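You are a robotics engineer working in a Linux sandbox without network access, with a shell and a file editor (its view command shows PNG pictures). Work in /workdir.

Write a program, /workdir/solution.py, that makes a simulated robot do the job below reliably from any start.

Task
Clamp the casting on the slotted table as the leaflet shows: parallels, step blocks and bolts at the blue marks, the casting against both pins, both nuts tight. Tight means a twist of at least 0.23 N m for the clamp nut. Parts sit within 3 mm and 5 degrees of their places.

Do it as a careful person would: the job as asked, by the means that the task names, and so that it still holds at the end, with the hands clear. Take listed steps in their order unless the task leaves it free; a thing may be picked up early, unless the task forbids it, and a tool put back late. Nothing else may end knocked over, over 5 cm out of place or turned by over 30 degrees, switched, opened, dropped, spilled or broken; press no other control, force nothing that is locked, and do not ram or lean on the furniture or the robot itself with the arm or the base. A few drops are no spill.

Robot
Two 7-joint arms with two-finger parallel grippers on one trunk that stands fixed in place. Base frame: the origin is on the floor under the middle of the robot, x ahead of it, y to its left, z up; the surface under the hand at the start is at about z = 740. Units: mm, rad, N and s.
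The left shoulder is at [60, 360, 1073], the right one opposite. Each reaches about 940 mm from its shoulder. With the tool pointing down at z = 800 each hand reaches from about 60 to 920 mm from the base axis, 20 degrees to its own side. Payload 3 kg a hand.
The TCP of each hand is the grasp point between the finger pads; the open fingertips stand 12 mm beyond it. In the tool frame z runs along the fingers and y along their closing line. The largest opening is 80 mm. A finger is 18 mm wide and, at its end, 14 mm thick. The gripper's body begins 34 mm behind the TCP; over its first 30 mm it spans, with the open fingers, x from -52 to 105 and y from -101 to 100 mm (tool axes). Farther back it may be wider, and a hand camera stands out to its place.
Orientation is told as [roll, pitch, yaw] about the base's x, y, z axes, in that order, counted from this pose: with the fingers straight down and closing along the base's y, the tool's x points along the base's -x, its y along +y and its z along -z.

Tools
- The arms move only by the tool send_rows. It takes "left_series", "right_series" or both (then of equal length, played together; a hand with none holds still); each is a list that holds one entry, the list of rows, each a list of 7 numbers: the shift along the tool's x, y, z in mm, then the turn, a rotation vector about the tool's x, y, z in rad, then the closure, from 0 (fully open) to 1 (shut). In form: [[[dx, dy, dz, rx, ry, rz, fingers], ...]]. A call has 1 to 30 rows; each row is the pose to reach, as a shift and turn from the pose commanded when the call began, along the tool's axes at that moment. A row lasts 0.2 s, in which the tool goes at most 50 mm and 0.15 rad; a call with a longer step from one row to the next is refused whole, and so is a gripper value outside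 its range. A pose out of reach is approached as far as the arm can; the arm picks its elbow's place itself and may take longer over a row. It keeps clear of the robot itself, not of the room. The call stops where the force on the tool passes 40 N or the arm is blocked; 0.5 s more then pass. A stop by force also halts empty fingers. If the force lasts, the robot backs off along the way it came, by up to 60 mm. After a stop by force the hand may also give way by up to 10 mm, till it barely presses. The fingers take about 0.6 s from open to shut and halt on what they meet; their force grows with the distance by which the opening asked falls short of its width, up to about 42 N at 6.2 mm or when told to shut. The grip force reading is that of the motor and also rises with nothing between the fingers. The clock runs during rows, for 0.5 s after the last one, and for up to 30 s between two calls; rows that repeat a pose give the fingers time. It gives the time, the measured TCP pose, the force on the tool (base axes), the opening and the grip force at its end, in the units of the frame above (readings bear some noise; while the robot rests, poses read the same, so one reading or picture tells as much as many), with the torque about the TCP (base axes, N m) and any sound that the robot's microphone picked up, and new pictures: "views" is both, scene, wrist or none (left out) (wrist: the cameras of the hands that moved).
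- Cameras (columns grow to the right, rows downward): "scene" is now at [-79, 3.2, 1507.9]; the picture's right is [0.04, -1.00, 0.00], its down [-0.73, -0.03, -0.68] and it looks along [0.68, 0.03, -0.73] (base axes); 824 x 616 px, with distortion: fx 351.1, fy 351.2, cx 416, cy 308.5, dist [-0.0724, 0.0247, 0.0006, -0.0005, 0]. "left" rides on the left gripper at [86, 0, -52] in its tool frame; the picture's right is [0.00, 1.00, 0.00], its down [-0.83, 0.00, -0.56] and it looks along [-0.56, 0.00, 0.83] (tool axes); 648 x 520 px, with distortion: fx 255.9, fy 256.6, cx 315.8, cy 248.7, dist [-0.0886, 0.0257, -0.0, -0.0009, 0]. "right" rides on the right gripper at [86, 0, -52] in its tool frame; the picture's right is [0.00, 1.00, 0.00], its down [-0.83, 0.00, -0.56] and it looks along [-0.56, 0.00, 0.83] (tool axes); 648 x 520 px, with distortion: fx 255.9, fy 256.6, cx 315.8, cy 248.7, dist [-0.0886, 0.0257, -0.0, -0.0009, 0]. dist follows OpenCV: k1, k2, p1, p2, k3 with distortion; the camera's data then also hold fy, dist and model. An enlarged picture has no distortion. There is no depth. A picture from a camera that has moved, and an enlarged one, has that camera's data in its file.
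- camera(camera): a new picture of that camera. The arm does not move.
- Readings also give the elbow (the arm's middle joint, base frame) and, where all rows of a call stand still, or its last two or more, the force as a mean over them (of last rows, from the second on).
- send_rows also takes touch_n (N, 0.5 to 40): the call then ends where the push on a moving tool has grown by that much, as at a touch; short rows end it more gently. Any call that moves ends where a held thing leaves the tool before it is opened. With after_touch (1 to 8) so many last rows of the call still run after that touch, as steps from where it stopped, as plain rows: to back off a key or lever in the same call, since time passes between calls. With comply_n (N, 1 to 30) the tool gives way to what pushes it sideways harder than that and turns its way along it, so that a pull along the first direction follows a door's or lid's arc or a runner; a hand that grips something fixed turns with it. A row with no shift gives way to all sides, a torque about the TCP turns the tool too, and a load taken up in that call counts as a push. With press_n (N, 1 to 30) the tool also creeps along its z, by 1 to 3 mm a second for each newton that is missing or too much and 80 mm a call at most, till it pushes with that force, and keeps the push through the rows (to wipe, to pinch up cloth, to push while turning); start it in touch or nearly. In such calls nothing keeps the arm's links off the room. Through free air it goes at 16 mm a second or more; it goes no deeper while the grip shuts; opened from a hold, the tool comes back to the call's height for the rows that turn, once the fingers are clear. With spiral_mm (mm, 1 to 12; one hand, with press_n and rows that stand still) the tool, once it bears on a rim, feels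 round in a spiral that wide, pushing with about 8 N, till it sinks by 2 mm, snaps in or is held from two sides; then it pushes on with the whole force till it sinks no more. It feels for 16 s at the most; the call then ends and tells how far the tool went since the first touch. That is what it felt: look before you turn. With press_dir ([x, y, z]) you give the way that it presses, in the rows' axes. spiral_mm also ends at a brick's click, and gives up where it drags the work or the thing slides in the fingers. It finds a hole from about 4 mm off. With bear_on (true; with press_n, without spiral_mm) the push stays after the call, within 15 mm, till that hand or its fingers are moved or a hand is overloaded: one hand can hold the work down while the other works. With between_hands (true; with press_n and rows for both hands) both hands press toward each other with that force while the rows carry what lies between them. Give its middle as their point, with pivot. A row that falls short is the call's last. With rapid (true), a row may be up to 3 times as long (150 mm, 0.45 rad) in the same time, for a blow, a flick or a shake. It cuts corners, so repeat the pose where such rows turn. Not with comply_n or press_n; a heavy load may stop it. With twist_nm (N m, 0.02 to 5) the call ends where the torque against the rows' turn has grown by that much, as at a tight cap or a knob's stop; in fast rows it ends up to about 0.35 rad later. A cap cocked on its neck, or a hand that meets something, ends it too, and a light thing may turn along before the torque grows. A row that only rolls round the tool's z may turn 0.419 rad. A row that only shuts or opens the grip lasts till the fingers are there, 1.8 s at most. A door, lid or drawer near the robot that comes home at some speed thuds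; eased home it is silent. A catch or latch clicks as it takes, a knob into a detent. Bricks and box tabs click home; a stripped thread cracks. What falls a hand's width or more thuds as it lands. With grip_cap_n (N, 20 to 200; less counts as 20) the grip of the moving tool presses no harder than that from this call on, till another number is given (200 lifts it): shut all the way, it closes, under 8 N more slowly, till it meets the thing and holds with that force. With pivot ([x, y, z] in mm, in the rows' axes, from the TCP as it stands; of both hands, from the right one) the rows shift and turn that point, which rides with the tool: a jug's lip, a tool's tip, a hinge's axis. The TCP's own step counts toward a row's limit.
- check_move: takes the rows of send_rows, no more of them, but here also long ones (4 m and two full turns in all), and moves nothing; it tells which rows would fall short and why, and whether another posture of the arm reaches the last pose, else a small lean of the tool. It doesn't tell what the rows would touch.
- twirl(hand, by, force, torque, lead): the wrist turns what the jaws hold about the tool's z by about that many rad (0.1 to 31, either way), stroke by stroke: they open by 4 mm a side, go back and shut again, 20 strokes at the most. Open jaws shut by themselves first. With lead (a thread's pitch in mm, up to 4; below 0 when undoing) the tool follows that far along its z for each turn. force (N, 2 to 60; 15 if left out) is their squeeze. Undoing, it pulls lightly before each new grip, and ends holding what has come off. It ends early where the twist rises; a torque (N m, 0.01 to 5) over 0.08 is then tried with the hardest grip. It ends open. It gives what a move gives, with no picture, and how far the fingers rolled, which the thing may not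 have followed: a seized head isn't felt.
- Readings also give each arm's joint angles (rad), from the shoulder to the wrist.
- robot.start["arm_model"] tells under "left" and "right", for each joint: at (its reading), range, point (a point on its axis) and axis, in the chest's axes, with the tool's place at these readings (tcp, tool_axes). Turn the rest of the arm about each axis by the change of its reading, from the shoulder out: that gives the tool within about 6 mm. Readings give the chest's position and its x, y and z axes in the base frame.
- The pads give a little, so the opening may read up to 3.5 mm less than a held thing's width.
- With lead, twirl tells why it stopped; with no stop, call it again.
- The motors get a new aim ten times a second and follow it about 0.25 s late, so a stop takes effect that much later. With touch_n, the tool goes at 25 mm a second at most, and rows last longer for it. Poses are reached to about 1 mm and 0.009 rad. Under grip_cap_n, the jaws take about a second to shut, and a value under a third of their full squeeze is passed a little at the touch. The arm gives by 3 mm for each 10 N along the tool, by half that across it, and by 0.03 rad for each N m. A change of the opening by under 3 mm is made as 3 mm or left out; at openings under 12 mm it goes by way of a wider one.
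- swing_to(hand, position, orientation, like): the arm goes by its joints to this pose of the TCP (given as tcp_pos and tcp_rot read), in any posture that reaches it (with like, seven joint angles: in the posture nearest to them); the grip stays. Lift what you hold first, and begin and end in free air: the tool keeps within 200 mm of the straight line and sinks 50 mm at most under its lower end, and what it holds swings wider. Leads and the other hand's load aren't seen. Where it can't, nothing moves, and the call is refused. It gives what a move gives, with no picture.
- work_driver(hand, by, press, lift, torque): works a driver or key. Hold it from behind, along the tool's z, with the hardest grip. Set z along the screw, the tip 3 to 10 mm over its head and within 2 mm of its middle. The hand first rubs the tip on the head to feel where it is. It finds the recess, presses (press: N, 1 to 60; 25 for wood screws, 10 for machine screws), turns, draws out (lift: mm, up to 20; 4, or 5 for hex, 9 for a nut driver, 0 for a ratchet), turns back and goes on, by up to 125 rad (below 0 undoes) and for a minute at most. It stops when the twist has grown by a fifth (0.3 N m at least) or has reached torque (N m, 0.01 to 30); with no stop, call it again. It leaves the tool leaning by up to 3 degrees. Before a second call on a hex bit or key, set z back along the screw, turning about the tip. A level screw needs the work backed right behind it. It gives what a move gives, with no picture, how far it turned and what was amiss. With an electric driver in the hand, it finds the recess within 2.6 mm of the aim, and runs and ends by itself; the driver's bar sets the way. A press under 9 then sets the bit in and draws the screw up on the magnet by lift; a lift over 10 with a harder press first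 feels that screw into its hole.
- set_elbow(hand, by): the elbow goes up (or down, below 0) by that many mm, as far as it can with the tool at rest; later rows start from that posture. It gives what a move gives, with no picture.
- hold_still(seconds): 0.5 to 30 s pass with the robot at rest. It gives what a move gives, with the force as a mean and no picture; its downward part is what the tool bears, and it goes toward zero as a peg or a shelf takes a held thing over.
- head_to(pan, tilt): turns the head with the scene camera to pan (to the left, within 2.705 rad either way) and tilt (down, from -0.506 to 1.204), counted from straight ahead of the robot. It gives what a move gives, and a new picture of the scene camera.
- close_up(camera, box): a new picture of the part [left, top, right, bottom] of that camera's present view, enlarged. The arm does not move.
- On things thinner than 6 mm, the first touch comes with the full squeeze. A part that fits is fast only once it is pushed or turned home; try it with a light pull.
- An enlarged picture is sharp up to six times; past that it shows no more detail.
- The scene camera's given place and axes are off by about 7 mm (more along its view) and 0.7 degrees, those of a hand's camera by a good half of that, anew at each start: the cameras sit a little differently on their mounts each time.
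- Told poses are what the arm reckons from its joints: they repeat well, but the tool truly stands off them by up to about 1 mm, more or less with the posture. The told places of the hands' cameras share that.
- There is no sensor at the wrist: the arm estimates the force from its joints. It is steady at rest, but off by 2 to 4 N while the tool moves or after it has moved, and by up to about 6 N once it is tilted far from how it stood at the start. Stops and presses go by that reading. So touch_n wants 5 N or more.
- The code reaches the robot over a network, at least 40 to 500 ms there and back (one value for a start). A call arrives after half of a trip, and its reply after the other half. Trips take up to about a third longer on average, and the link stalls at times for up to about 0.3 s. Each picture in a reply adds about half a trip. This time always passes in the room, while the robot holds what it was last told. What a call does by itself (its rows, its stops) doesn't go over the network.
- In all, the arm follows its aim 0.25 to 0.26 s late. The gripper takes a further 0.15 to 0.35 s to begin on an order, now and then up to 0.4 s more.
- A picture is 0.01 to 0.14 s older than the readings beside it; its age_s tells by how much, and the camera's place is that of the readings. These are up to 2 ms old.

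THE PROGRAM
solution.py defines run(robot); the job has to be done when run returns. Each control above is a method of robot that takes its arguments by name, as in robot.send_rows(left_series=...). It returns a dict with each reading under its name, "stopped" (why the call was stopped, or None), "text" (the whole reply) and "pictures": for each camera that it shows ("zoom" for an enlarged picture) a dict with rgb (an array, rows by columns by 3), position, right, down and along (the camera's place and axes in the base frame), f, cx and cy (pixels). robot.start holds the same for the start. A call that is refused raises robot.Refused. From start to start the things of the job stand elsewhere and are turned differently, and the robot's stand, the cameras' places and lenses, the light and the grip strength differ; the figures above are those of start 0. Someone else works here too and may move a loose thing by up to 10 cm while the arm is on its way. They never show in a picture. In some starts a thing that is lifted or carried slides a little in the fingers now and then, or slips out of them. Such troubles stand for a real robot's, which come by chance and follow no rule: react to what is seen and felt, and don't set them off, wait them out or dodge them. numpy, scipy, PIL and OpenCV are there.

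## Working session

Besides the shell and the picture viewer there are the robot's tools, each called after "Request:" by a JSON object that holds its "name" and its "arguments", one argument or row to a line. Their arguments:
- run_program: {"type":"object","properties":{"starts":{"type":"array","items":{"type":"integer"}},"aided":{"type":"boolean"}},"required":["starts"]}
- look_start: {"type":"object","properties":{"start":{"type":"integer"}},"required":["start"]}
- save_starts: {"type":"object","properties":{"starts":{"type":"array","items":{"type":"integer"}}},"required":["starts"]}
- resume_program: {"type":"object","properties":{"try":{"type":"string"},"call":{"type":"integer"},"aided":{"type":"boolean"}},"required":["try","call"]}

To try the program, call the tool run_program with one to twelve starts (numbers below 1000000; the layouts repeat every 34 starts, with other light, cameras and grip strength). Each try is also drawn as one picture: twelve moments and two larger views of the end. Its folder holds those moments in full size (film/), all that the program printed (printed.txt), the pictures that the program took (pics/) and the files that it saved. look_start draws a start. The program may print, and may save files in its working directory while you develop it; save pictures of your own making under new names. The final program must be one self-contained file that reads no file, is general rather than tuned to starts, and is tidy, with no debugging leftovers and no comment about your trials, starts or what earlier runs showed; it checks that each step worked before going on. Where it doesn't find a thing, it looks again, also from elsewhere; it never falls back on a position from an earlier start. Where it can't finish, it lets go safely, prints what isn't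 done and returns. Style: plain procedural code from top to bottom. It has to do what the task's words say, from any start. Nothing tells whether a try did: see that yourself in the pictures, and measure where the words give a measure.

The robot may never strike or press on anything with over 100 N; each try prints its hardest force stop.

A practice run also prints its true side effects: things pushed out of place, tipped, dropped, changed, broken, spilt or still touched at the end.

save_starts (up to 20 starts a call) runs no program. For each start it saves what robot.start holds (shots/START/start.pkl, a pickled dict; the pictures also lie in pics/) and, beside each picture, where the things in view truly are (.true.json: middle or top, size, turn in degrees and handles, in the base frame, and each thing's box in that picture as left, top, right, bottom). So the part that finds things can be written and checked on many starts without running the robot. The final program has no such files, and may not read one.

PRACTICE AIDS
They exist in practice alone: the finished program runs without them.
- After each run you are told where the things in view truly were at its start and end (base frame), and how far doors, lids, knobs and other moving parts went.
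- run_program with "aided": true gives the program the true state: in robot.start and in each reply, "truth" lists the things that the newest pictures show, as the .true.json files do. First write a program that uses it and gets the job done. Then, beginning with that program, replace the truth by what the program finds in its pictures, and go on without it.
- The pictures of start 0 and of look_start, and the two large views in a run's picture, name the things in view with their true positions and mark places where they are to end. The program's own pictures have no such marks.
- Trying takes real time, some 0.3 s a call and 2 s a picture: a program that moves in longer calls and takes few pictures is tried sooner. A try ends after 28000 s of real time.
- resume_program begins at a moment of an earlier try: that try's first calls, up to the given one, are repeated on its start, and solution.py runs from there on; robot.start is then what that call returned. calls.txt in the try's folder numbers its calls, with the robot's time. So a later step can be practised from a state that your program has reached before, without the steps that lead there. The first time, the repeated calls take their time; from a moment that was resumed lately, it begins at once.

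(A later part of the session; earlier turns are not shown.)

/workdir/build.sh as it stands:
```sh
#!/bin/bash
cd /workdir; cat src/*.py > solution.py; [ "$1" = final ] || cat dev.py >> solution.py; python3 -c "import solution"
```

```bash
cd /workdir; grep -n "def stroke" -A75 src/50_job.py
```

```text
515:def stroke(hand, nut, start, angle, **options):
516-    """Grip a nut anew and turn it by an angle; tells whether the hand was stopped.
517-
518-    The open hand makes the first degrees, so that the wrist's own friction does not count as twist.
519-    """
520-    move(hand, start @ turn("z", -5))
521-    move(hand, start)
522-    set_fingers(hand, 0, grip_cap_n=NUT_GRIP)
523-    gripped = 24 < opening_of(hand) < 30
524-    stopped = gripped and roll(hand, angle, 12, **options)
525-    set_fingers(hand, 38, grip_cap_n=200)
526-    if not gripped:
527-        forget(nut)
528-        raise Trouble("the nut is not on its bolt")
529-    roll(hand, -angle_between(tool_of(hand)[:3, 0], start[:3, 0]), 22)
530-    return stopped
531-
532-
533-def gap_under(nut):
534-    """How far a nut is seen to stand above its seat."""
535-    views, others = [tied_to_table(view) for view in look_closely(nut)], table_and_parts(nut)
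536-    seat = job.table @ nut.step.pose
537-    fits = [fit_shape(SHAPES["nut"], shift(z=height) @ seat, views, (2, 1.5, 1, 0.7), (1.5, 1.5, 2, 0.3, 0.3, 0.1),
538-                      others=among(others)) for height in (0, 2, 4, 6, 8)]
539-    pose, share = max(fits, key=lambda fit: fit[1])
540-    if share < 0.4:
541-        forget(nut)
542-        raise Trouble("the nut is not on its bolt")
543-    return max(0.0, pose[2, 3] - seat[2, 3])
544-
545-
546-def tighten(nut):
547-    """Run a nut down and on till a firm grip slips on it; then see that it stands the twist and is down.
548-
549-    The arm's reading of the twist is too unsteady to find the seat by, so the turns are counted.
550-    """
551-    seat = np.r_[nut.pose[:2, 3], (job.table @ nut.step.pose)[2, 3]]
552-    hand = min(HANDS, key=lambda hand: lean_for_nut(hand, seat) + (hand != job.working))
553-    lean = lean_for_nut(hand, seat)
554-    sweep = 100 if lean else 172
555-    start = on_nut(hand, seat, lean, sweep / 2)
556-    take_over(hand)
557-    set_fingers(hand, 38)
558-    if norm(tool_of(hand)[:3, 3] - start[:3, 3]) > 15:
559-        travel(hand, shift(z=28) @ start)
560-        if feel(hand, start, 2.5, 8):
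561-            raise Trouble("the fingers met something at the nut")
562-    angle = (nut.pose[2, 3] - seat[2] + BOLT_PLAY) / PITCH * 360
563-    strokes = int(angle / sweep) + 1
564-    for _ in range(strokes):
565-        stroke(hand, nut, start, angle / strokes)
566-    twisted = any(stroke(hand, nut, start, 90, twist_nm=TWIST) for _ in range(4))
567-    rise(hand, 45)
568-    nut.pose[2, 3] = seat[2] + gap_under(nut)
569-    if nut.pose[2, 3] > seat[2] + 2:
570-        raise Trouble("the nut is not down on its washer")
571-    nut.tight = twisted
572-
573-
574-# ---------------------------------------------------------------- the job
575-
576-# The leaflet's steps: a kind of part, its place on the table, and how it gets there.
577-STEPS = [Record(kind=kind, name=name, pose=pose, place=place) for kind, name, pose, place in (
578-    ("parallel", "back parallel", shift(14.3) @ turn("z", 90), place_parallel),
579-    ("parallel", "front parallel", shift(-14.3) @ turn("z", 90), place_parallel),
580-    ("pin", "right pin", shift(33, -30, -12), place_pin),
581-    ("pin", "left pin", shift(33, 30, -12), place_pin),
582-    ("casting", "casting", shift(0, 0, 18) @ turn("z", 90), place_casting),
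583-    ("bolt", "left bolt", shift(0, 60, -19), place_bolt),
584-    ("bolt", "right bolt", shift(0, -60, -19), place_bolt),
585-    ("block", "right step block", shift(-12, -99), place_block),
586-    ("block", "left step block", shift(-12, 99), place_block),
587-    ("strap", "left strap", shift(0, 69, 42) @ turn("z", 90), place_strap),
588-    ("strap", "right strap", shift(0, -69, 42) @ turn("z", -90), place_strap),
589-    ("washer", "right washer", shift(0, -60, 55), place_washer),
590-    ("washer", "left washer", shift(0, 60, 55), place_washer),
```

```bash
cd /workdir; ls -d runs/035*; for d in runs/035_start87 runs/035_start124; do echo $d; grep -i "stroke" $d/dev.txt | tail -14; done
```

```text
runs/035_start124
runs/035_start136
runs/035_start137
runs/035_start138
runs/035_start139
runs/035_start140
runs/035_start142
runs/035_start143
runs/035_start144
runs/035_start87
runs/035_start87
[537 1232s]   stroke 10 170 {} False rolled 170 (27.5, 26.1) off [ 0.3 -0.1 -0.1] bolt[  1.7 -60.8  25. ]-2 strap[  0.9 -69.7  48. ]-0 nut[  1.7 -60.8  68. ]-104
[544 1257s]   stroke 11 170 {} False rolled 170 (26.7, 25.3) off [0.6 0.1 0.3] bolt[  1.4 -59.8  26. ]-5 strap[  0.9 -69.7  48. ]-0 nut[  1.4 -59.8  68. ]89
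[551 1276s]   stroke 12 170 {} False rolled 169 (27.5, 27.1) off [-0.6 -0.2  0.2] bolt[  1.4 -59.8  26. ]-5 strap[  0.9 -69.7  48. ]-0 nut[  1.4 -59.8  68. ]16
[558 1294s]   stroke 13 170 {} False rolled 170 (27.5, 24.6) off [-0.1 -0.2  0.3] bolt[  1.4 -59.8  26. ]-5 strap[  0.9 -69.7  48. ]-0 nut[  1.4 -59.8  68. ]14
[565 1302s]   stroke 14 90 {'twist_nm': 0.26} True rolled 9 (26.9, 27.9) off [-0.8 -1.1 -0.9] bolt[  1.4 -59.8  26. ]-5 strap[  0.9 -69.7  48. ]-0 nut[  1.4 -59.8  68. ]14
[709 1664s]   stroke 10 162 {} False rolled 162 (26.9, 25.6) off [-0.5 -0.  -0.4] bolt[-1.  60.7 25. ]-3 strap[-1.7 68.  48. ]-1 nut[-1.3 61.6 68. ]49
[716 1682s]   stroke 11 162 {} False rolled 162 (26.8, 24.8) off [-0.4  0.8  0.3] bolt[-0.6 59.8 25. ]-2 strap[-0.4 67.4 48. ]-1 nut[-0.6 59.8 68. ]-106
[723 1704s]   stroke 12 162 {} False rolled 162 (26.8, 23.8) off [ 0.  -0.1  0.4] bolt[-1.5 59.4 26. ]-5 strap[-0.4 67.4 48. ]-1 nut[-1.5 59.4 68. ]104
[730 1723s]   stroke 13 162 {} False rolled 162 (27.3, 25.5) off [ 0.3  0.8 -0. ] bolt[-1.5 59.4 26. ]-5 strap[-0.4 67.4 48. ]-1 nut[-1.5 59.4 68. ]94
[743 1756s]   stroke 15 90 {'twist_nm': 0.26} True rolled 6 (27.5, 26.3) off [-0.1 -0.4 -0.3] bolt[-1.5 59.4 26. ]-5 strap[-0.4 67.4 48. ]-1 nut[-1.5 59.4 68. ]94
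runs/035_start124
[629 1397s]   stroke 10 163 {} False rolled 163 (27.4, 29.1) off [0.1 0.3 0.5] bolt[  1.6 -60.   25.3]-4 strap[  1.3 -68.9  48.3]1 nut[  1.6 -60.   68.3]72
[636 1420s]   stroke 11 163 {} False rolled 163 (26.7, 28.2) off [0.  1.2 0.2] bolt[  1.6 -60.   25.3]-2 strap[  1.3 -68.9  48.3]1 nut[  1.6 -60.   68.3]-85
[643 1438s]   stroke 12 163 {} False rolled 163 (26.7, 27.3) off [-0.7  1.2  0.2] bolt[  0.6 -59.9  26.3]-6 strap[  1.3 -68.9  48.3]0 nut[  0.6 -59.9  68.3]125
[650 1455s]   stroke 13 163 {} False rolled 163 (26.7, 26.7) off [ 0.2 -0.4  0.1] bolt[  0.6 -59.9  26.3]-6 strap[  1.3 -68.9  48.3]0 nut[  0.6 -59.9  68.3]122
[663 1480s]   stroke 15 90 {'twist_nm': 0.26} True rolled 26 (27.4, 28.6) off [-0.1  0.2  0.7] bolt[  0.6 -59.9  26.3]-6 strap[  1.3 -68.9  48.3]0 nut[  0.6 -59.9  68.3]121
[832 1824s]   stroke 10 165 {} False rolled 165 (26.7, 29.5) off [ 0.1  0.5 -0.4] bolt[-0.5 59.8 25.3]-4 strap[ 0.8 68.8 48.3]1 nut[-0.5 59.8 68.3]-53
[839 1845s]   stroke 11 165 {} False rolled 165 (27.4, 29.4) off [ 0.2  0.6 -0. ] bolt[ 0.5 59.8 25.3]-5 strap[-0.2 68.8 48.3]0 nut[ 0.5 59.8 68.3]142
[846 1866s]   stroke 12 165 {} False rolled 165 (27.4, 31.7) off [0.4 0.  0.5] bolt[ 0.5 59.8 26.3]-6 strap[ 0.8 68.8 48.3]0 nut[ 0.5 59.8 68.3]17
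[853 1883s]   stroke 13 165 {} False rolled 165 (27.1, 30.9) off [-0.  -0.2  0.5] bolt[ 0.5 59.8 26.3]-6 strap[ 0.8 68.8 48.3]0 nut[ 0.5 59.8 68.3]15
[866 1912s]   stroke 15 90 {'twist_nm': 0.26} True rolled 11 (27.1, 28.0) off [ 0.4  0.6 -0.6] bolt[ 0.5 59.8 26.3]-6 strap[ 0.8 68.8 48.3]0 nut[ 0.5 59.8 68.3]14
```

```bash
cd /workdir; cp -r src src_bak35; rm -f back faults.txt; ./build.sh final; wc solution.py; awk 'length>120' solution.py | head; sed -n 1,520p solution.py
```

```text
 2041 12788 99406 solution.py
"""Clamp the casting on the slotted table, step by step as the leaflet shows.

The hand cameras are calibrated on the table's blue marks. Every part is found by
fitting its shape to the edges in the pictures, gripped where the hand has room,
measured again in the fingers, set in its place and checked there.
Units are mm, N and degrees; poses are 4 x 4 matrices.
"""
from types import SimpleNamespace as Record

import cv2
import numpy as np
from numpy.linalg import inv, norm
from scipy.optimize import least_squares
from scipy.spatial import ConvexHull
from scipy.spatial.transform import Rotation

cv2.setNumThreads(1)

BENCH_Z = 740.0
HANDS = {"left": 1, "right": -1}
UP = np.array([0.0, 0.0, 1.0])
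PITCH = 1.5         # of the bolts' thread
BOLT_PLAY = 1.7     # how far a nut may draw its bolt up before it is tight, with some to spare
TWIST = 0.26        # N m; a nut has to stand 0.23
NUT_GRIP = 32       # slips at about twice that twist; a harder one would drag the strap round

job = Record()      # what is known of the robot and the bench; run() fills it


class Trouble(Exception):
    """A step did not work out."""


# ---------------------------------------------------------------- poses

def pose_of(position=(0, 0, 0), axes=np.eye(3)):
    pose = np.eye(4)
    pose[:3, :3], pose[:3, 3] = axes, position
    return pose


def shift(x=0.0, y=0.0, z=0.0):
    return pose_of((x, y, z))


def turn(axis, degrees):
    """A turn about 'x', 'y', 'z' or a unit vector."""
    if isinstance(axis, str):
        axis = np.eye(3)["xyz".index(axis)]
    return pose_of(axes=cv2.Rodrigues(np.radians(degrees) * np.asarray(axis, float))[0])


def apply(pose, points):
    return np.asarray(points, float) @ pose[:3, :3].T + pose[:3, 3]


def turned_about(pose, point, rotation):
    return shift(*point) @ rotation @ shift(*-np.asarray(point)) @ pose


def unit(vectors):
    return vectors / np.maximum(norm(vectors, axis=-1, keepdims=True), 1e-9)


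def angle_between(a, b):
    return np.degrees(np.arctan2(norm(np.cross(a, b), axis=-1), np.sum(a * b, -1)))


def bearing(vector):
    return np.degrees(np.arctan2(vector[..., 1], vector[..., 0]))


def wrap(degrees, period=360.0):
    return (degrees + period / 2) % period - period / 2


def aligning(a, b):
    """The shortest turn that takes direction a to direction b."""
    return turn(unit(np.cross(a, b)), angle_between(a, b))


def ramp(value, low, high):
    return np.clip((value - low) / (high - low), 0, 1)


# ---------------------------------------------------------------- shapes

def box(x0, x1, y0, y1, z0, z1):
    return np.array([[x, y, z] for x in (x0, x1) for y in (y0, y1) for z in (z0, z1)], float)


def arc(radius, z, x=0.0, y=0.0, start=0, end=360, steps=24):
    angles = np.radians(np.linspace(start, end, steps + 1))
    return np.c_[x + radius * np.cos(angles), y + radius * np.sin(angles), np.full(steps + 1, z)]


def lathe(*profile, x=0.0, y=0.0, steps=24):
    """A round body from (radius, z) pairs."""
    return np.vstack([arc(radius, z, x, y, steps=steps)[:-1] for radius, z in profile])


def slab(outline, y0, y1):
    """An outline in x and z, drawn out along y."""
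    return np.array([[x, y, z] for x, z in outline for y in (y0, y1)], float)


def rectangle(x0, x1, y0, y1, z):
    return np.array([[x0, y0, z], [x1, y0, z], [x1, y1, z], [x0, y1, z], [x0, y0, z]], float)


def make_shape(pieces, lines=(), spacing=2.0):
    """A solid of convex pieces, with points along its edges.

    lines are (polyline, face normal) pairs: rims of holes and painted marks.
    Soft edges lie on round faces and show only where they form the outline.
    """
    hulls = [ConvexHull(piece) for piece in pieces]
    planes = [np.unique(hull.equations.round(5), axis=0) for hull in hulls]
    edges = []
    for index, hull in enumerate(hulls):
        normals = hull.equations[:, :3]
        for face, neighbours in enumerate(hull.neighbors):
            for corner, other in enumerate(neighbours):
                if other > face and normals[face] @ normals[other] < 0.9999:
                    a, b = hull.points[np.delete(hull.simplices[face], corner)]
                    edges.append((a, b, normals[face], normals[other], index))
    for line, normal in lines:
        edges += [(a, b, normal, normal, -1) for a, b in zip(line, line[1:])]
    rows = []
    for a, b, first, second, index in edges:
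        count = max(1, int(norm(b - a) / spacing))
        rows += [np.r_[a + (b - a) * (k + 0.5) / count, unit(b - a), first, second, norm(b - a) / count, index]
                 for k in range(count)]
    rows = np.array(rows)
    for index, faces in enumerate(planes):
        seam = (rows[:, :3] @ faces[:, :3].T + faces[:, 3]).max(1) < 0.02
        rows = rows[~seam | (rows[:, 13] == index) | (rows[:, 13] < 0)]
    corners = np.vstack(pieces)
    centre = (corners.min(0) + corners.max(0)) / 2
    balance = np.average([piece.mean(0) for piece in pieces], 0, [hull.volume for hull in hulls])
    return Record(pieces=pieces, planes=planes, corners=corners, centre=centre, balance=balance,
                  radius=norm(corners - centre, axis=1).max(), points=rows[:, :3], tangents=rows[:, 3:6],
                  first=rows[:, 6:9], second=rows[:, 9:12], lengths=rows[:, 12],
                  soft=(np.sum(rows[:, 6:9] * rows[:, 9:12], 1) > 0.94) & (rows[:, 13] >= 0))


# The slotted table: origin in the middle of its top, x along the slots toward the pin holes.
BLUE_MARKS = [(x0, x1, *sorted((side * y0, side * y1))) for side in (1, -1)
              for x0, x1, y0, y1 in ((-36, 12, 87, 111), (9, 19, 7, 38), (-19, -9, 7, 38))]
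TABLE = make_shape(
    [box(-70, 70, -115, 115, -32, -19)]
    + [box(-70, 70, y0, y1, -11.5, 0) for y0, y1 in ((-115, -66), (-54, -6), (6, 54), (66, 115))]
    + [box(-70, 70, y0, y1, -19, -11.5) for y0, y1 in ((-115, -69.7), (-50.3, -9.7), (9.7, 50.3), (69.7, 115))],
    [(rectangle(*mark, 0.2), UP) for mark in BLUE_MARKS]
    + [(arc(5.4, 0, 33, y, steps=16), UP) for y in (30, -30)], spacing=3.0)

# The parts stand upright on their origins.
SHAPES = {
    "parallel": make_shape([box(-37.85, 37.85, -4.95, 4.95, 0.15, 17.85)]),
    "pin": make_shape([lathe((7, 12.3), (7.2, 45.3), (6.5, 46)), lathe((4.3, 0), (5, 0.8), (5, 12.3))]),
    "casting": make_shape([box(-41.7, 41.7, -25.75, 25.75, 0.4, 23.5), lathe((16.8, 23.5), (16.8, 32.8))],
                          [(arc(8.9, 32.8), UP)]),
    "bolt": make_shape([np.array([[a * u, b * v, z] for a in (1, -1) for b in (1, -1)
                                  for u, v in ((8.8, 6.8), (6.8, 8.8)) for z in (0.1, 5.9)]),
                        lathe((4.9, 5.9), (4.9, 86), (4, 87))]),
    "block": make_shape([box(0, 23.9, -11.9, 11.9, 0.1, 41.9), box(-12, 0, -11.9, 11.9, 0.1, 27.9),
                         box(-23.9, -12, -11.9, 11.9, 0.1, 13.9)]),
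    "strap": make_shape([slab([(38.9, 0.1), (38.9, 12.9), (-25.5, 12.9), (-38.9, 5.8), (-38.9, 0.1)], -12.9, 12.9)],
                        [(np.vstack([arc(5.8, z, 1.4, 0, -90, 90, 8), arc(3, z, -17, 2.8, 90, 180, 3),
                                     arc(3, z, -17, -2.8, 180, 270, 3), [[1.4, -5.8, z]]]), normal)
                         for z, normal in ((12.9, UP), (0.1, -UP))]),
    "washer": make_shape([lathe((11.95, 0), (12.55, 0.6), (12.55, 4.4), (11.95, 5), steps=32)],
                         [(arc(5.9, 5), UP), (arc(5.9, 0), -UP)]),
    "nut": make_shape([lathe((13.5, 3), (14.2, 3.7), (14.2, 14.5), (14, 15.4), (13.4, 16), steps=32),
                       lathe((11.9, 0.1), (11.9, 3), steps=32)], [(arc(5.5, 16), UP), (arc(5.5, 0.1), -UP)]),
}
BOLT_HEAD, BOLT_SHANK = (make_shape([piece], spacing=1.0) for piece in SHAPES["bolt"].pieces)
ROUND = ("pin", "bolt", "washer", "nut")
WAISTS = {"casting": 12, "strap": 6.5, "nut": 9.5}      # turned over about this height, these look much the same
FOOTPRINTS = {"casting": 2700, "strap": 1000, "block": 900, "parallel": 700, "nut": 450, "bolt": 250,
              "washer": 300, "pin": 140}        # the least area of bench that each covers

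# A tray has its origin in the middle of its top; on it are holders for bolt, pin, washer and strap.
TRAY_BOARD = make_shape([box(-140, 140, -110, 110, -12, 0)], spacing=4.0)
TRAYS = {side: make_shape(TRAY_BOARD.pieces
                          + [lathe((radius, 0), (radius, height), x=x, y=y * sign, steps=12)
                             for x, y, radius, height in ((-100, 25, 17.5, 8), (-100, 80, 11.5, 10), (-15, -55, 9, 8))]
                          + [box(-5, 15, 45 * sign + y - 4, 45 * sign + y + 4, 0, 8) for y in (-28, 28)], spacing=50)
         for side, sign in HANDS.items()}

# The leaflet leans back from its origin, the middle of its lower edge.
LEAFLET = make_shape([slab([(-3, 0), (-3, 5), (139, 266), (200, 0)], -218, 218)], spacing=50)

# The hand, in the tool's frame. A finger's origin is on its pad.
FINGER = make_shape([box(-9, 9, 0, 13.7, -6.5, 12),
                     np.vstack([box(-9, 9, 0, 13.7, -7, -6.5), box(-10, 10, 11, 25.5, -24.5, -24)]),
                     box(-10, 10, 11, 25.5, -34, -24)], spacing=50)
PALM = make_shape([box(-21, 21, -101, 101, -104, -34), box(-52, -21, -17, 17, -82, -45),
                   slab([(96, -45), (113, -67), (90, -92), (21, -100), (21, -80), (71, -60)], -16, 16),
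                   lathe((48, -104), (68, -170), (68, -280), steps=10)], spacing=50)
POINTING_DOWN = turn("y", 180)


# ---------------------------------------------------------------- pictures

def make_view(picture, hand):
    """A picture without distortion, with its camera and its colour channels."""
    rgb, f, cx, cy = picture["rgb"], picture["f"], picture["cx"], picture["cy"]
    if "dist" in picture:
        lens = np.array([[f, 0, cx], [0, picture["fy"], cy], [0, 0, 1]])
        rgb = cv2.undistort(rgb, lens, np.array(picture["dist"], float), None,
                            np.array([[f, 0, cx], [0, f, cy], [0, 0, 1]]))
    axes = Rotation.from_matrix(np.c_[picture["right"], picture["down"], picture["along"]]).as_matrix()
    told = pose_of(picture["position"], axes)
    red, green, blue = cv2.split(np.log(cv2.GaussianBlur(rgb.astype(np.float32), (0, 0), 1.0) + 4))
    warmth, blueness = red - green, blue - green
    level = np.exp(green / 2) / 10
    return Record(hand=hand, told=told, camera=told @ job.mount_error.get(hand, np.eye(4)), tool=None,
                  load=[], f=f, middle=np.array([cx, cy]), size=np.array(rgb.shape[1::-1]),
                  warmth=warmth, blueness=blueness, light=green,
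                  contrast=cv2.merge([2 * level, 1.5 * level * warmth, 1.2 * level * blueness]))


def project(view, points):
    seen = (points - view.camera[:3, 3]) @ view.camera[:3, :3]
    return seen[..., :2] / np.maximum(seen[..., 2:], 1.0) * view.f + view.middle


def sight_lines(view, pixels):
    flat = (pixels - view.middle) / view.f
    return np.concatenate([flat, np.ones_like(flat[..., :1])], -1) @ view.camera[:3, :3].T


def onto_level(view, pixels, z):
    rays, eye = sight_lines(view, pixels), view.camera[:3, 3]
    return eye + rays * (z - eye[2]) / np.minimum(rays[..., 2:], -1e-3)


def pixels_per_mm(view, point):
    return view.f / max((point - view.camera[:3, 3]) @ view.camera[:3, 2], 20.0)


def in_picture(view, pixels, border=2):
    return np.all((pixels > border) & (pixels < view.size - 1 - border), -1)


def sample(image, pixels, outside=0.0):
    return cv2.remap(image, pixels.astype(np.float32), None, cv2.INTER_LINEAR, borderValue=outside)


def silhouette(view, things):
    """The pixels covered by (shape, pose) pairs."""
    mask = np.zeros(view.size[::-1], np.uint8)
    for shape, pose in things:
        for piece in shape.pieces:
            pixels = np.clip(project(view, apply(pose, piece)), -8000, 8000)
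            cv2.fillConvexPoly(mask, cv2.convexHull(np.int32(pixels * 8)), 1, cv2.LINE_8, 3)
    return mask


def grown(mask, pixels):
    """A mask grown, or shrunk, by so many pixels."""
    side = 2 * int(round(abs(pixels))) + 1
    kernel = cv2.getStructuringElement(cv2.MORPH_ELLIPSE, (side, side))
    return (cv2.dilate if pixels > 0 else cv2.erode)(mask, kernel)


# ---------------------------------------------------------------- fitting shapes to edges

def hidden_by(shape, points, eye, margin=-0.1):
    """Which points the shape hides from the eye (all in the shape's frame)."""
    hidden = np.zeros(len(points), bool)
    near = norm(np.cross(shape.centre - eye, unit(eye - points)), axis=1) < shape.radius + 2
    if near.any():
        for faces in shape.planes:
            height = points[near] @ faces[:, :3].T + faces[:, 3] - margin
            slope = (eye - points[near]) @ faces[:, :3].T + 1e-9
            cut = -height / slope
            hidden[near] |= np.where(slope < 0, cut, 0).max(1) < np.where(slope > 0, cut, 1).min(1)
    return hidden


def visible_edges(shape, pose, view, others=()):
    """The edge points that a view shows: their numbers, pixels, directions and outline sides."""
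    eye = apply(inv(pose), view.camera[:3, 3])
    first = np.sum((eye - shape.points) * shape.first, 1) > 0
    second = np.sum((eye - shape.points) * shape.second, 1) > 0
    seen = np.flatnonzero((first != second) | (first & ~shape.soft))
    seen = seen[~hidden_by(shape, shape.points[seen], eye)]
    seen = seen[in_picture(view, project(view, apply(pose, shape.points[seen])), 4)]
    for other, other_pose, margin in others:
        frame = inv(other_pose) @ pose
        seen = seen[~hidden_by(other, apply(frame, shape.points[seen]), apply(frame, eye), margin)]
    points = shape.points[seen]
    pixels = project(view, apply(pose, points))
    along = unit(project(view, apply(pose, points + 0.1 * shape.tangents[seen])) - pixels)
    across = along[:, ::-1] * [1, -1]
    outward = project(view, apply(pose, points + 0.1 * (shape.first + shape.second)[seen])) - pixels
    across *= np.where(np.sum(across * outward, 1) < 0, -1, 1)[:, None]
    return seen, pixels, along, across, (first != second)[seen]


def measure_edges(shape, pose, view, reach, others=()):
    """Look for the picture's edges within reach of the shape's.

    Each one found gives a plane through the camera in which the shape's point must lie.
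    """
    seen, pixels, along, across, outline = visible_edges(shape, pose, view, others)
    if len(seen) < 5:
        return None
    scale = pixels_per_mm(view, apply(pose, shape.centre))
    span = max(reach * scale, 2.0)
    offsets = np.arange(-np.ceil(span) - 2, np.ceil(span) + 2.1, 0.5)
    line = pixels[:, None] + across[:, None] * offsets[:, None]
    profile = sum(sample(view.contrast, np.clip(line + k * max(1.0, 0.4 * scale) * along[:, None], 0, view.size - 1))
                  for k in (-2, -1, 0, 1, 2)) / 5
    slope, offsets = norm(profile[:, 6:] - profile[:, :-6], axis=2), offsets[3:-3]
    before, here, after = slope[:, :-2], slope[:, 1:-1], slope[:, 2:]
    appeal = np.sqrt(np.minimum(here, 0.5)) * np.exp(-0.7 * (offsets[1:-1] / span) ** 2)
    appeal *= (here >= before) & (here > after)
    best = np.arange(len(seen)), appeal.argmax(1)
    bend = np.minimum(before[best] - 2 * here[best] + after[best], -1e-6)
    offset = offsets[1:-1][best[1]] + 0.25 * np.clip((before[best] - after[best]) / bend, -2, 2)
    found = pixels + across * offset[:, None]
    normals = unit(np.cross(sight_lines(view, found), sight_lines(view, found + along)))
    strength = ramp(here[best], 0.025, 0.09) * (appeal[best] > 0)
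    return Record(view=view, points=shape.points[seen], normals=normals, strength=strength, outline=outline,
                  lengths=shape.lengths[seen], blur=0.12 + 0.45 / scale)


def misses(edges, pose):
    return np.sum((apply(pose, edges.points) - edges.view.camera[:3, 3]) * edges.normals, 1)


def fit_shape(shape, pose, views, reaches=(4, 2.5, 1.5, 1), leeway=(5, 5, 5, 10, 10, 10), frame=np.eye(3),
              others=lambda view: ()):
    """Move a shape onto the edges in the views; gives its pose and the share of edges that agree.

    leeway is how far it may plausibly shift (mm) and turn (degrees) along the frame's axes.
    """
    axes = np.kron(np.eye(2), frame)
    prior = axes @ np.diag(1 / np.r_[leeway[:3], np.radians(leeway[3:])] ** 2) @ axes.T
    moved, found = np.zeros(6), []
    for reach in reaches:
        found = [measure_edges(shape, pose, view, reach, others(view)) for view in views]
        found = [edges for edges in found if edges]
        for width in (0.6, 0.4, 0.25):
            centre = apply(pose, shape.centre)
            matrix, vector = prior.copy(), -prior @ moved
            for edges in found:
                miss = misses(edges, pose)
                weight = edges.strength * np.minimum(edges.lengths, 2) / (edges.blur ** 2 * 12)
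                weight = weight / (1 + (miss / max(width * reach, 1.5 * edges.blur)) ** 2) ** 2
                rows = np.c_[edges.normals, np.cross(apply(pose, edges.points) - centre, edges.normals)]
                matrix += rows.T @ (rows * weight[:, None])
                vector -= rows.T @ (weight * miss)
            step = np.linalg.solve(matrix, vector)
            pose = shift(*step[:3]) @ turned_about(pose, centre, pose_of(axes=cv2.Rodrigues(step[3:])[0]))
            moved += step
    agreed = total = 0.0
    for edges in found:
        weight = edges.lengths * np.where(edges.outline, 1.0, 0.5)
        agreed += np.sum(weight * edges.strength * np.exp(-0.5 * (misses(edges, pose) / (2 * edges.blur)) ** 2))
        total += weight.sum()
    return pose, agreed / (total + 10)


def ridges_of(view, scale, spread):
    """The edges of a view, smeared over so many mm, with their directions as doubled angles."""
    contrast = cv2.GaussianBlur(view.contrast, (0, 0), max(0.3, 0.27 * spread * scale))
    dx, dy = (cv2.Sobel(contrast, cv2.CV_32F, *order) / 8 for order in ((1, 0), (0, 1)))
    power = np.sum(dx * dx + dy * dy, 2) + (0.025 / max(1.0, 0.46 * spread * scale)) ** 2
    return [cv2.GaussianBlur(np.sum(part, 2) / power, (0, 0), spread * scale)
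            for part in (dx * dx - dy * dy, 2 * dx * dy)]


def doubled(directions):
    return np.c_[directions[:, 0] ** 2 - directions[:, 1] ** 2, 2 * directions[:, 0] * directions[:, 1]]


def likely_poses(shape, poses, shifts, view, others, count=4):
    """Try each pose with each shift in one view; gives the best few to start a fit from."""
    ridges = np.dstack(ridges_of(view, pixels_per_mm(view, apply(poses[0], shape.centre)), 0.5))
    trials = []
    for pose in poses:
        seen, _, _, across, _ = visible_edges(shape, pose, view, others)
        if len(seen) > 5:
            found = sample(ridges, project(view, apply(pose, shape.points[seen]) + shifts[:, None]))
            scores = np.sum(found * doubled(across), 2) @ shape.lengths[seen] / (shape.lengths[seen].sum() + 10)
            for _ in range(2):
                best = scores.argmax()
                trials.append((scores[best], shift(*shifts[best]) @ pose))
                scores[norm(shifts - shifts[best], axis=1) < 2.5] = -1
    return [pose for _, pose in sorted(trials, key=lambda trial: -trial[0])[:count]]


# ---------------------------------------------------------------- the slotted table

def calibrate_cameras(views):
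    """Find each hand camera's error of mounting and the table's pose from views of the table."""
    found, tables = [], []
    for view in views:
        table, score = table_from_marks(view)
        if score > 0.3:
            table, share = fit_shape(TABLE, table, [view], (5, 3, 2, 1.5, 1), (8, 8, 8, 1, 1, 2), others=in_the_way)
            if share > 0.3:
                found.append(measure_edges(TABLE, table, view, 1.0, in_the_way(view)))
                tables.append(table)
    if any(sum(edges.view.hand == hand for edges in found) < 3 for hand in HANDS):
        return False

    def unpack(values):
        errors = {hand: pose_of(six[:3], cv2.Rodrigues(np.radians(six[3:]))[0])
                  for hand, six in zip(HANDS, values[:12].reshape(2, 6))}
        return errors, shift(*values[12:15]) @ turn("z", values[15])

    def residuals(values):
        errors, table = unpack(values)
        rows = [values[:12] / np.tile([4, 4, 4, 0.6, 0.6, 0.6], 2) * 0.5, [40 * (values[14] - BENCH_Z - 32)]]
        for edges in found:
            seen = apply(inv(edges.view.told @ errors[edges.view.hand]) @ table, edges.points)
            rows.append(np.sum(seen * (edges.normals @ edges.view.camera[:3, :3]), 1) * edges.strength)
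        return np.concatenate(rows)

    guess = np.r_[np.zeros(12), tables[0][:2, 3], BENCH_Z + 32, bearing(tables[0][:3, 0])]
    guess = least_squares(residuals, guess).x
    job.mount_error, job.table = unpack(least_squares(residuals, guess, loss="soft_l1", f_scale=0.3).x)
    for view in views:
        view.camera = view.told @ job.mount_error[view.hand]
    return True


# ---------------------------------------------------------------- finding things

def match_on_level(view, evidence, z, outlines, yaws, middle, reach, against):
    """Find a flat pattern in an image of evidence; gives its pose and how well it matches."""
    cell = 2.0
    half = int(max(norm(outline, axis=1).max() for outline in outlines) / cell) + 10
    count = int(reach / cell) + half
    x, y = np.mgrid[-count:count + 1, -count:count + 1] * cell + np.asarray(middle)[:2, None, None]
    level = sample(evidence.astype(np.float32), project(view, np.dstack([x, y, np.full_like(x, z)])))
    level = cv2.GaussianBlur(level, (0, 0), 1.0)
    best = None, 0.0
    for yaw in yaws:
        pattern = np.zeros((2 * half + 1, 2 * half + 1), np.uint8)
        for outline in outlines:
            cv2.fillConvexPoly(pattern, np.int32((apply(turn("z", yaw), outline)[:, 1::-1] / cell + half) * 8), 1, 8, 3)
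        rim = grown(pattern, 8) - pattern
        weights = np.float32(pattern / pattern.sum() - against * (rim / rim.sum()))
        _, score, _, (column, row) = cv2.minMaxLoc(cv2.matchTemplate(level, weights, cv2.TM_CCORR))
        if score > best[1]:
            best = shift(x[row + half, 0], y[0, column + half], z) @ turn("z", yaw), score
    return best


def table_from_marks(view):
    tint = view.blueness - view.warmth
    return match_on_level(view, ramp(tint - np.median(tint), 0.45, 0.65), BENCH_Z + 32,
                          [rectangle(*mark, 0) for mark in BLUE_MARKS], np.arange(-60, 60.1, 1.5), (650, 0), 300, 0.7)


def learn_mat_colour(views):
    """The green mat's colour as each camera sees it, from the views of the table."""
    for hand in HANDS:
        colours = np.vstack([np.c_[view.warmth[around], view.blueness[around]] for view in views if view.hand == hand
                             for around in [grown(silhouette(view, [(TABLE, job.table)]), 8) == 0]])
        greenest = np.percentile(colours[:, 0], 20)
        job.mat_colour[hand] = np.median(colours[abs(colours[:, 0] - greenest) < 0.07], 0)


def off_mat(view):
    return ramp(view.warmth - job.mat_colour[view.hand][0], 0.07, 0.15)


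def find_tray(side, views):
    """The wooden tray on one side of the table, unless it is seen to be where it was."""
    view, leeway = views[0], (8, 8, 0.3, 0.05, 0.05, 3)
    if side in job.trays and fit_shape(TRAY_BOARD, job.trays[side], views, (2, 1.5), leeway)[1] > 0.25:
        return
    wood = ramp(view.warmth - job.mat_colour[view.hand][0], 0.2, 0.33)
    tray, score = match_on_level(view, wood, BENCH_Z + 12, [rectangle(-140, 140, -110, 110, 0)],
                                 np.arange(-45, 45.1, 2), job.table[:3, 3] + [0, 290 * HANDS[side], 0], 130, 0.7)
    if score > 0.4:
        tray, share = fit_shape(TRAY_BOARD, tray, views, (8, 5, 3, 2, 1.5), leeway)
        if share > 0.3:
            job.trays[side] = tray


def find_leaflet(view):
    """The leaflet that stands behind the table, from the line on which its paper meets the mat."""
    paper = off_mat(view) * ramp(view.blueness - job.mat_colour[view.hand][1], -0.22, -0.12)
    leaflet, score = match_on_level(view, paper, BENCH_Z, [rectangle(0, 30, -218, 218, 0)], np.arange(-45, 45.1, 2),
                                    job.table[:3, 3] + [230, 0, 0], 130, 0.7)
    if score > 0.4:
        job.leaflet = leaflet


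def furniture():
    """What stands on the bench besides the parts, as (shape, pose) pairs."""
    things = [(TABLE, job.table), (LEAFLET, job.leaflet)] + [(TRAYS[side], pose) for side, pose in job.trays.items()]
    return [(shape, pose) for shape, pose in things if pose is not None]


def known_edges(view):
    """The pixels on the edges of the table and of the parts that are in their places."""
    mask = np.zeros(view.size[::-1], np.uint8)
    things = table_and_parts(*loose_parts())
    for shape, pose in things:
        columns, rows = np.int32(visible_edges(shape, pose, view, in_the_way(view, things))[1].T)
        mask[rows, columns] = 1
    return mask


def mark_foreground(view):
    """Add to a view where it shows something other than mat and tray, and the features used in searching."""
    if hasattr(view, "foreground"):
        return
    scale = pixels_per_mm(view, onto_level(view, view.size / 2, BENCH_Z + 15))
    trays = silhouette(view, [(TRAYS[side], pose) for side, pose in job.trays.items()])
    table = silhouette(view, [(TABLE, job.table)])
```

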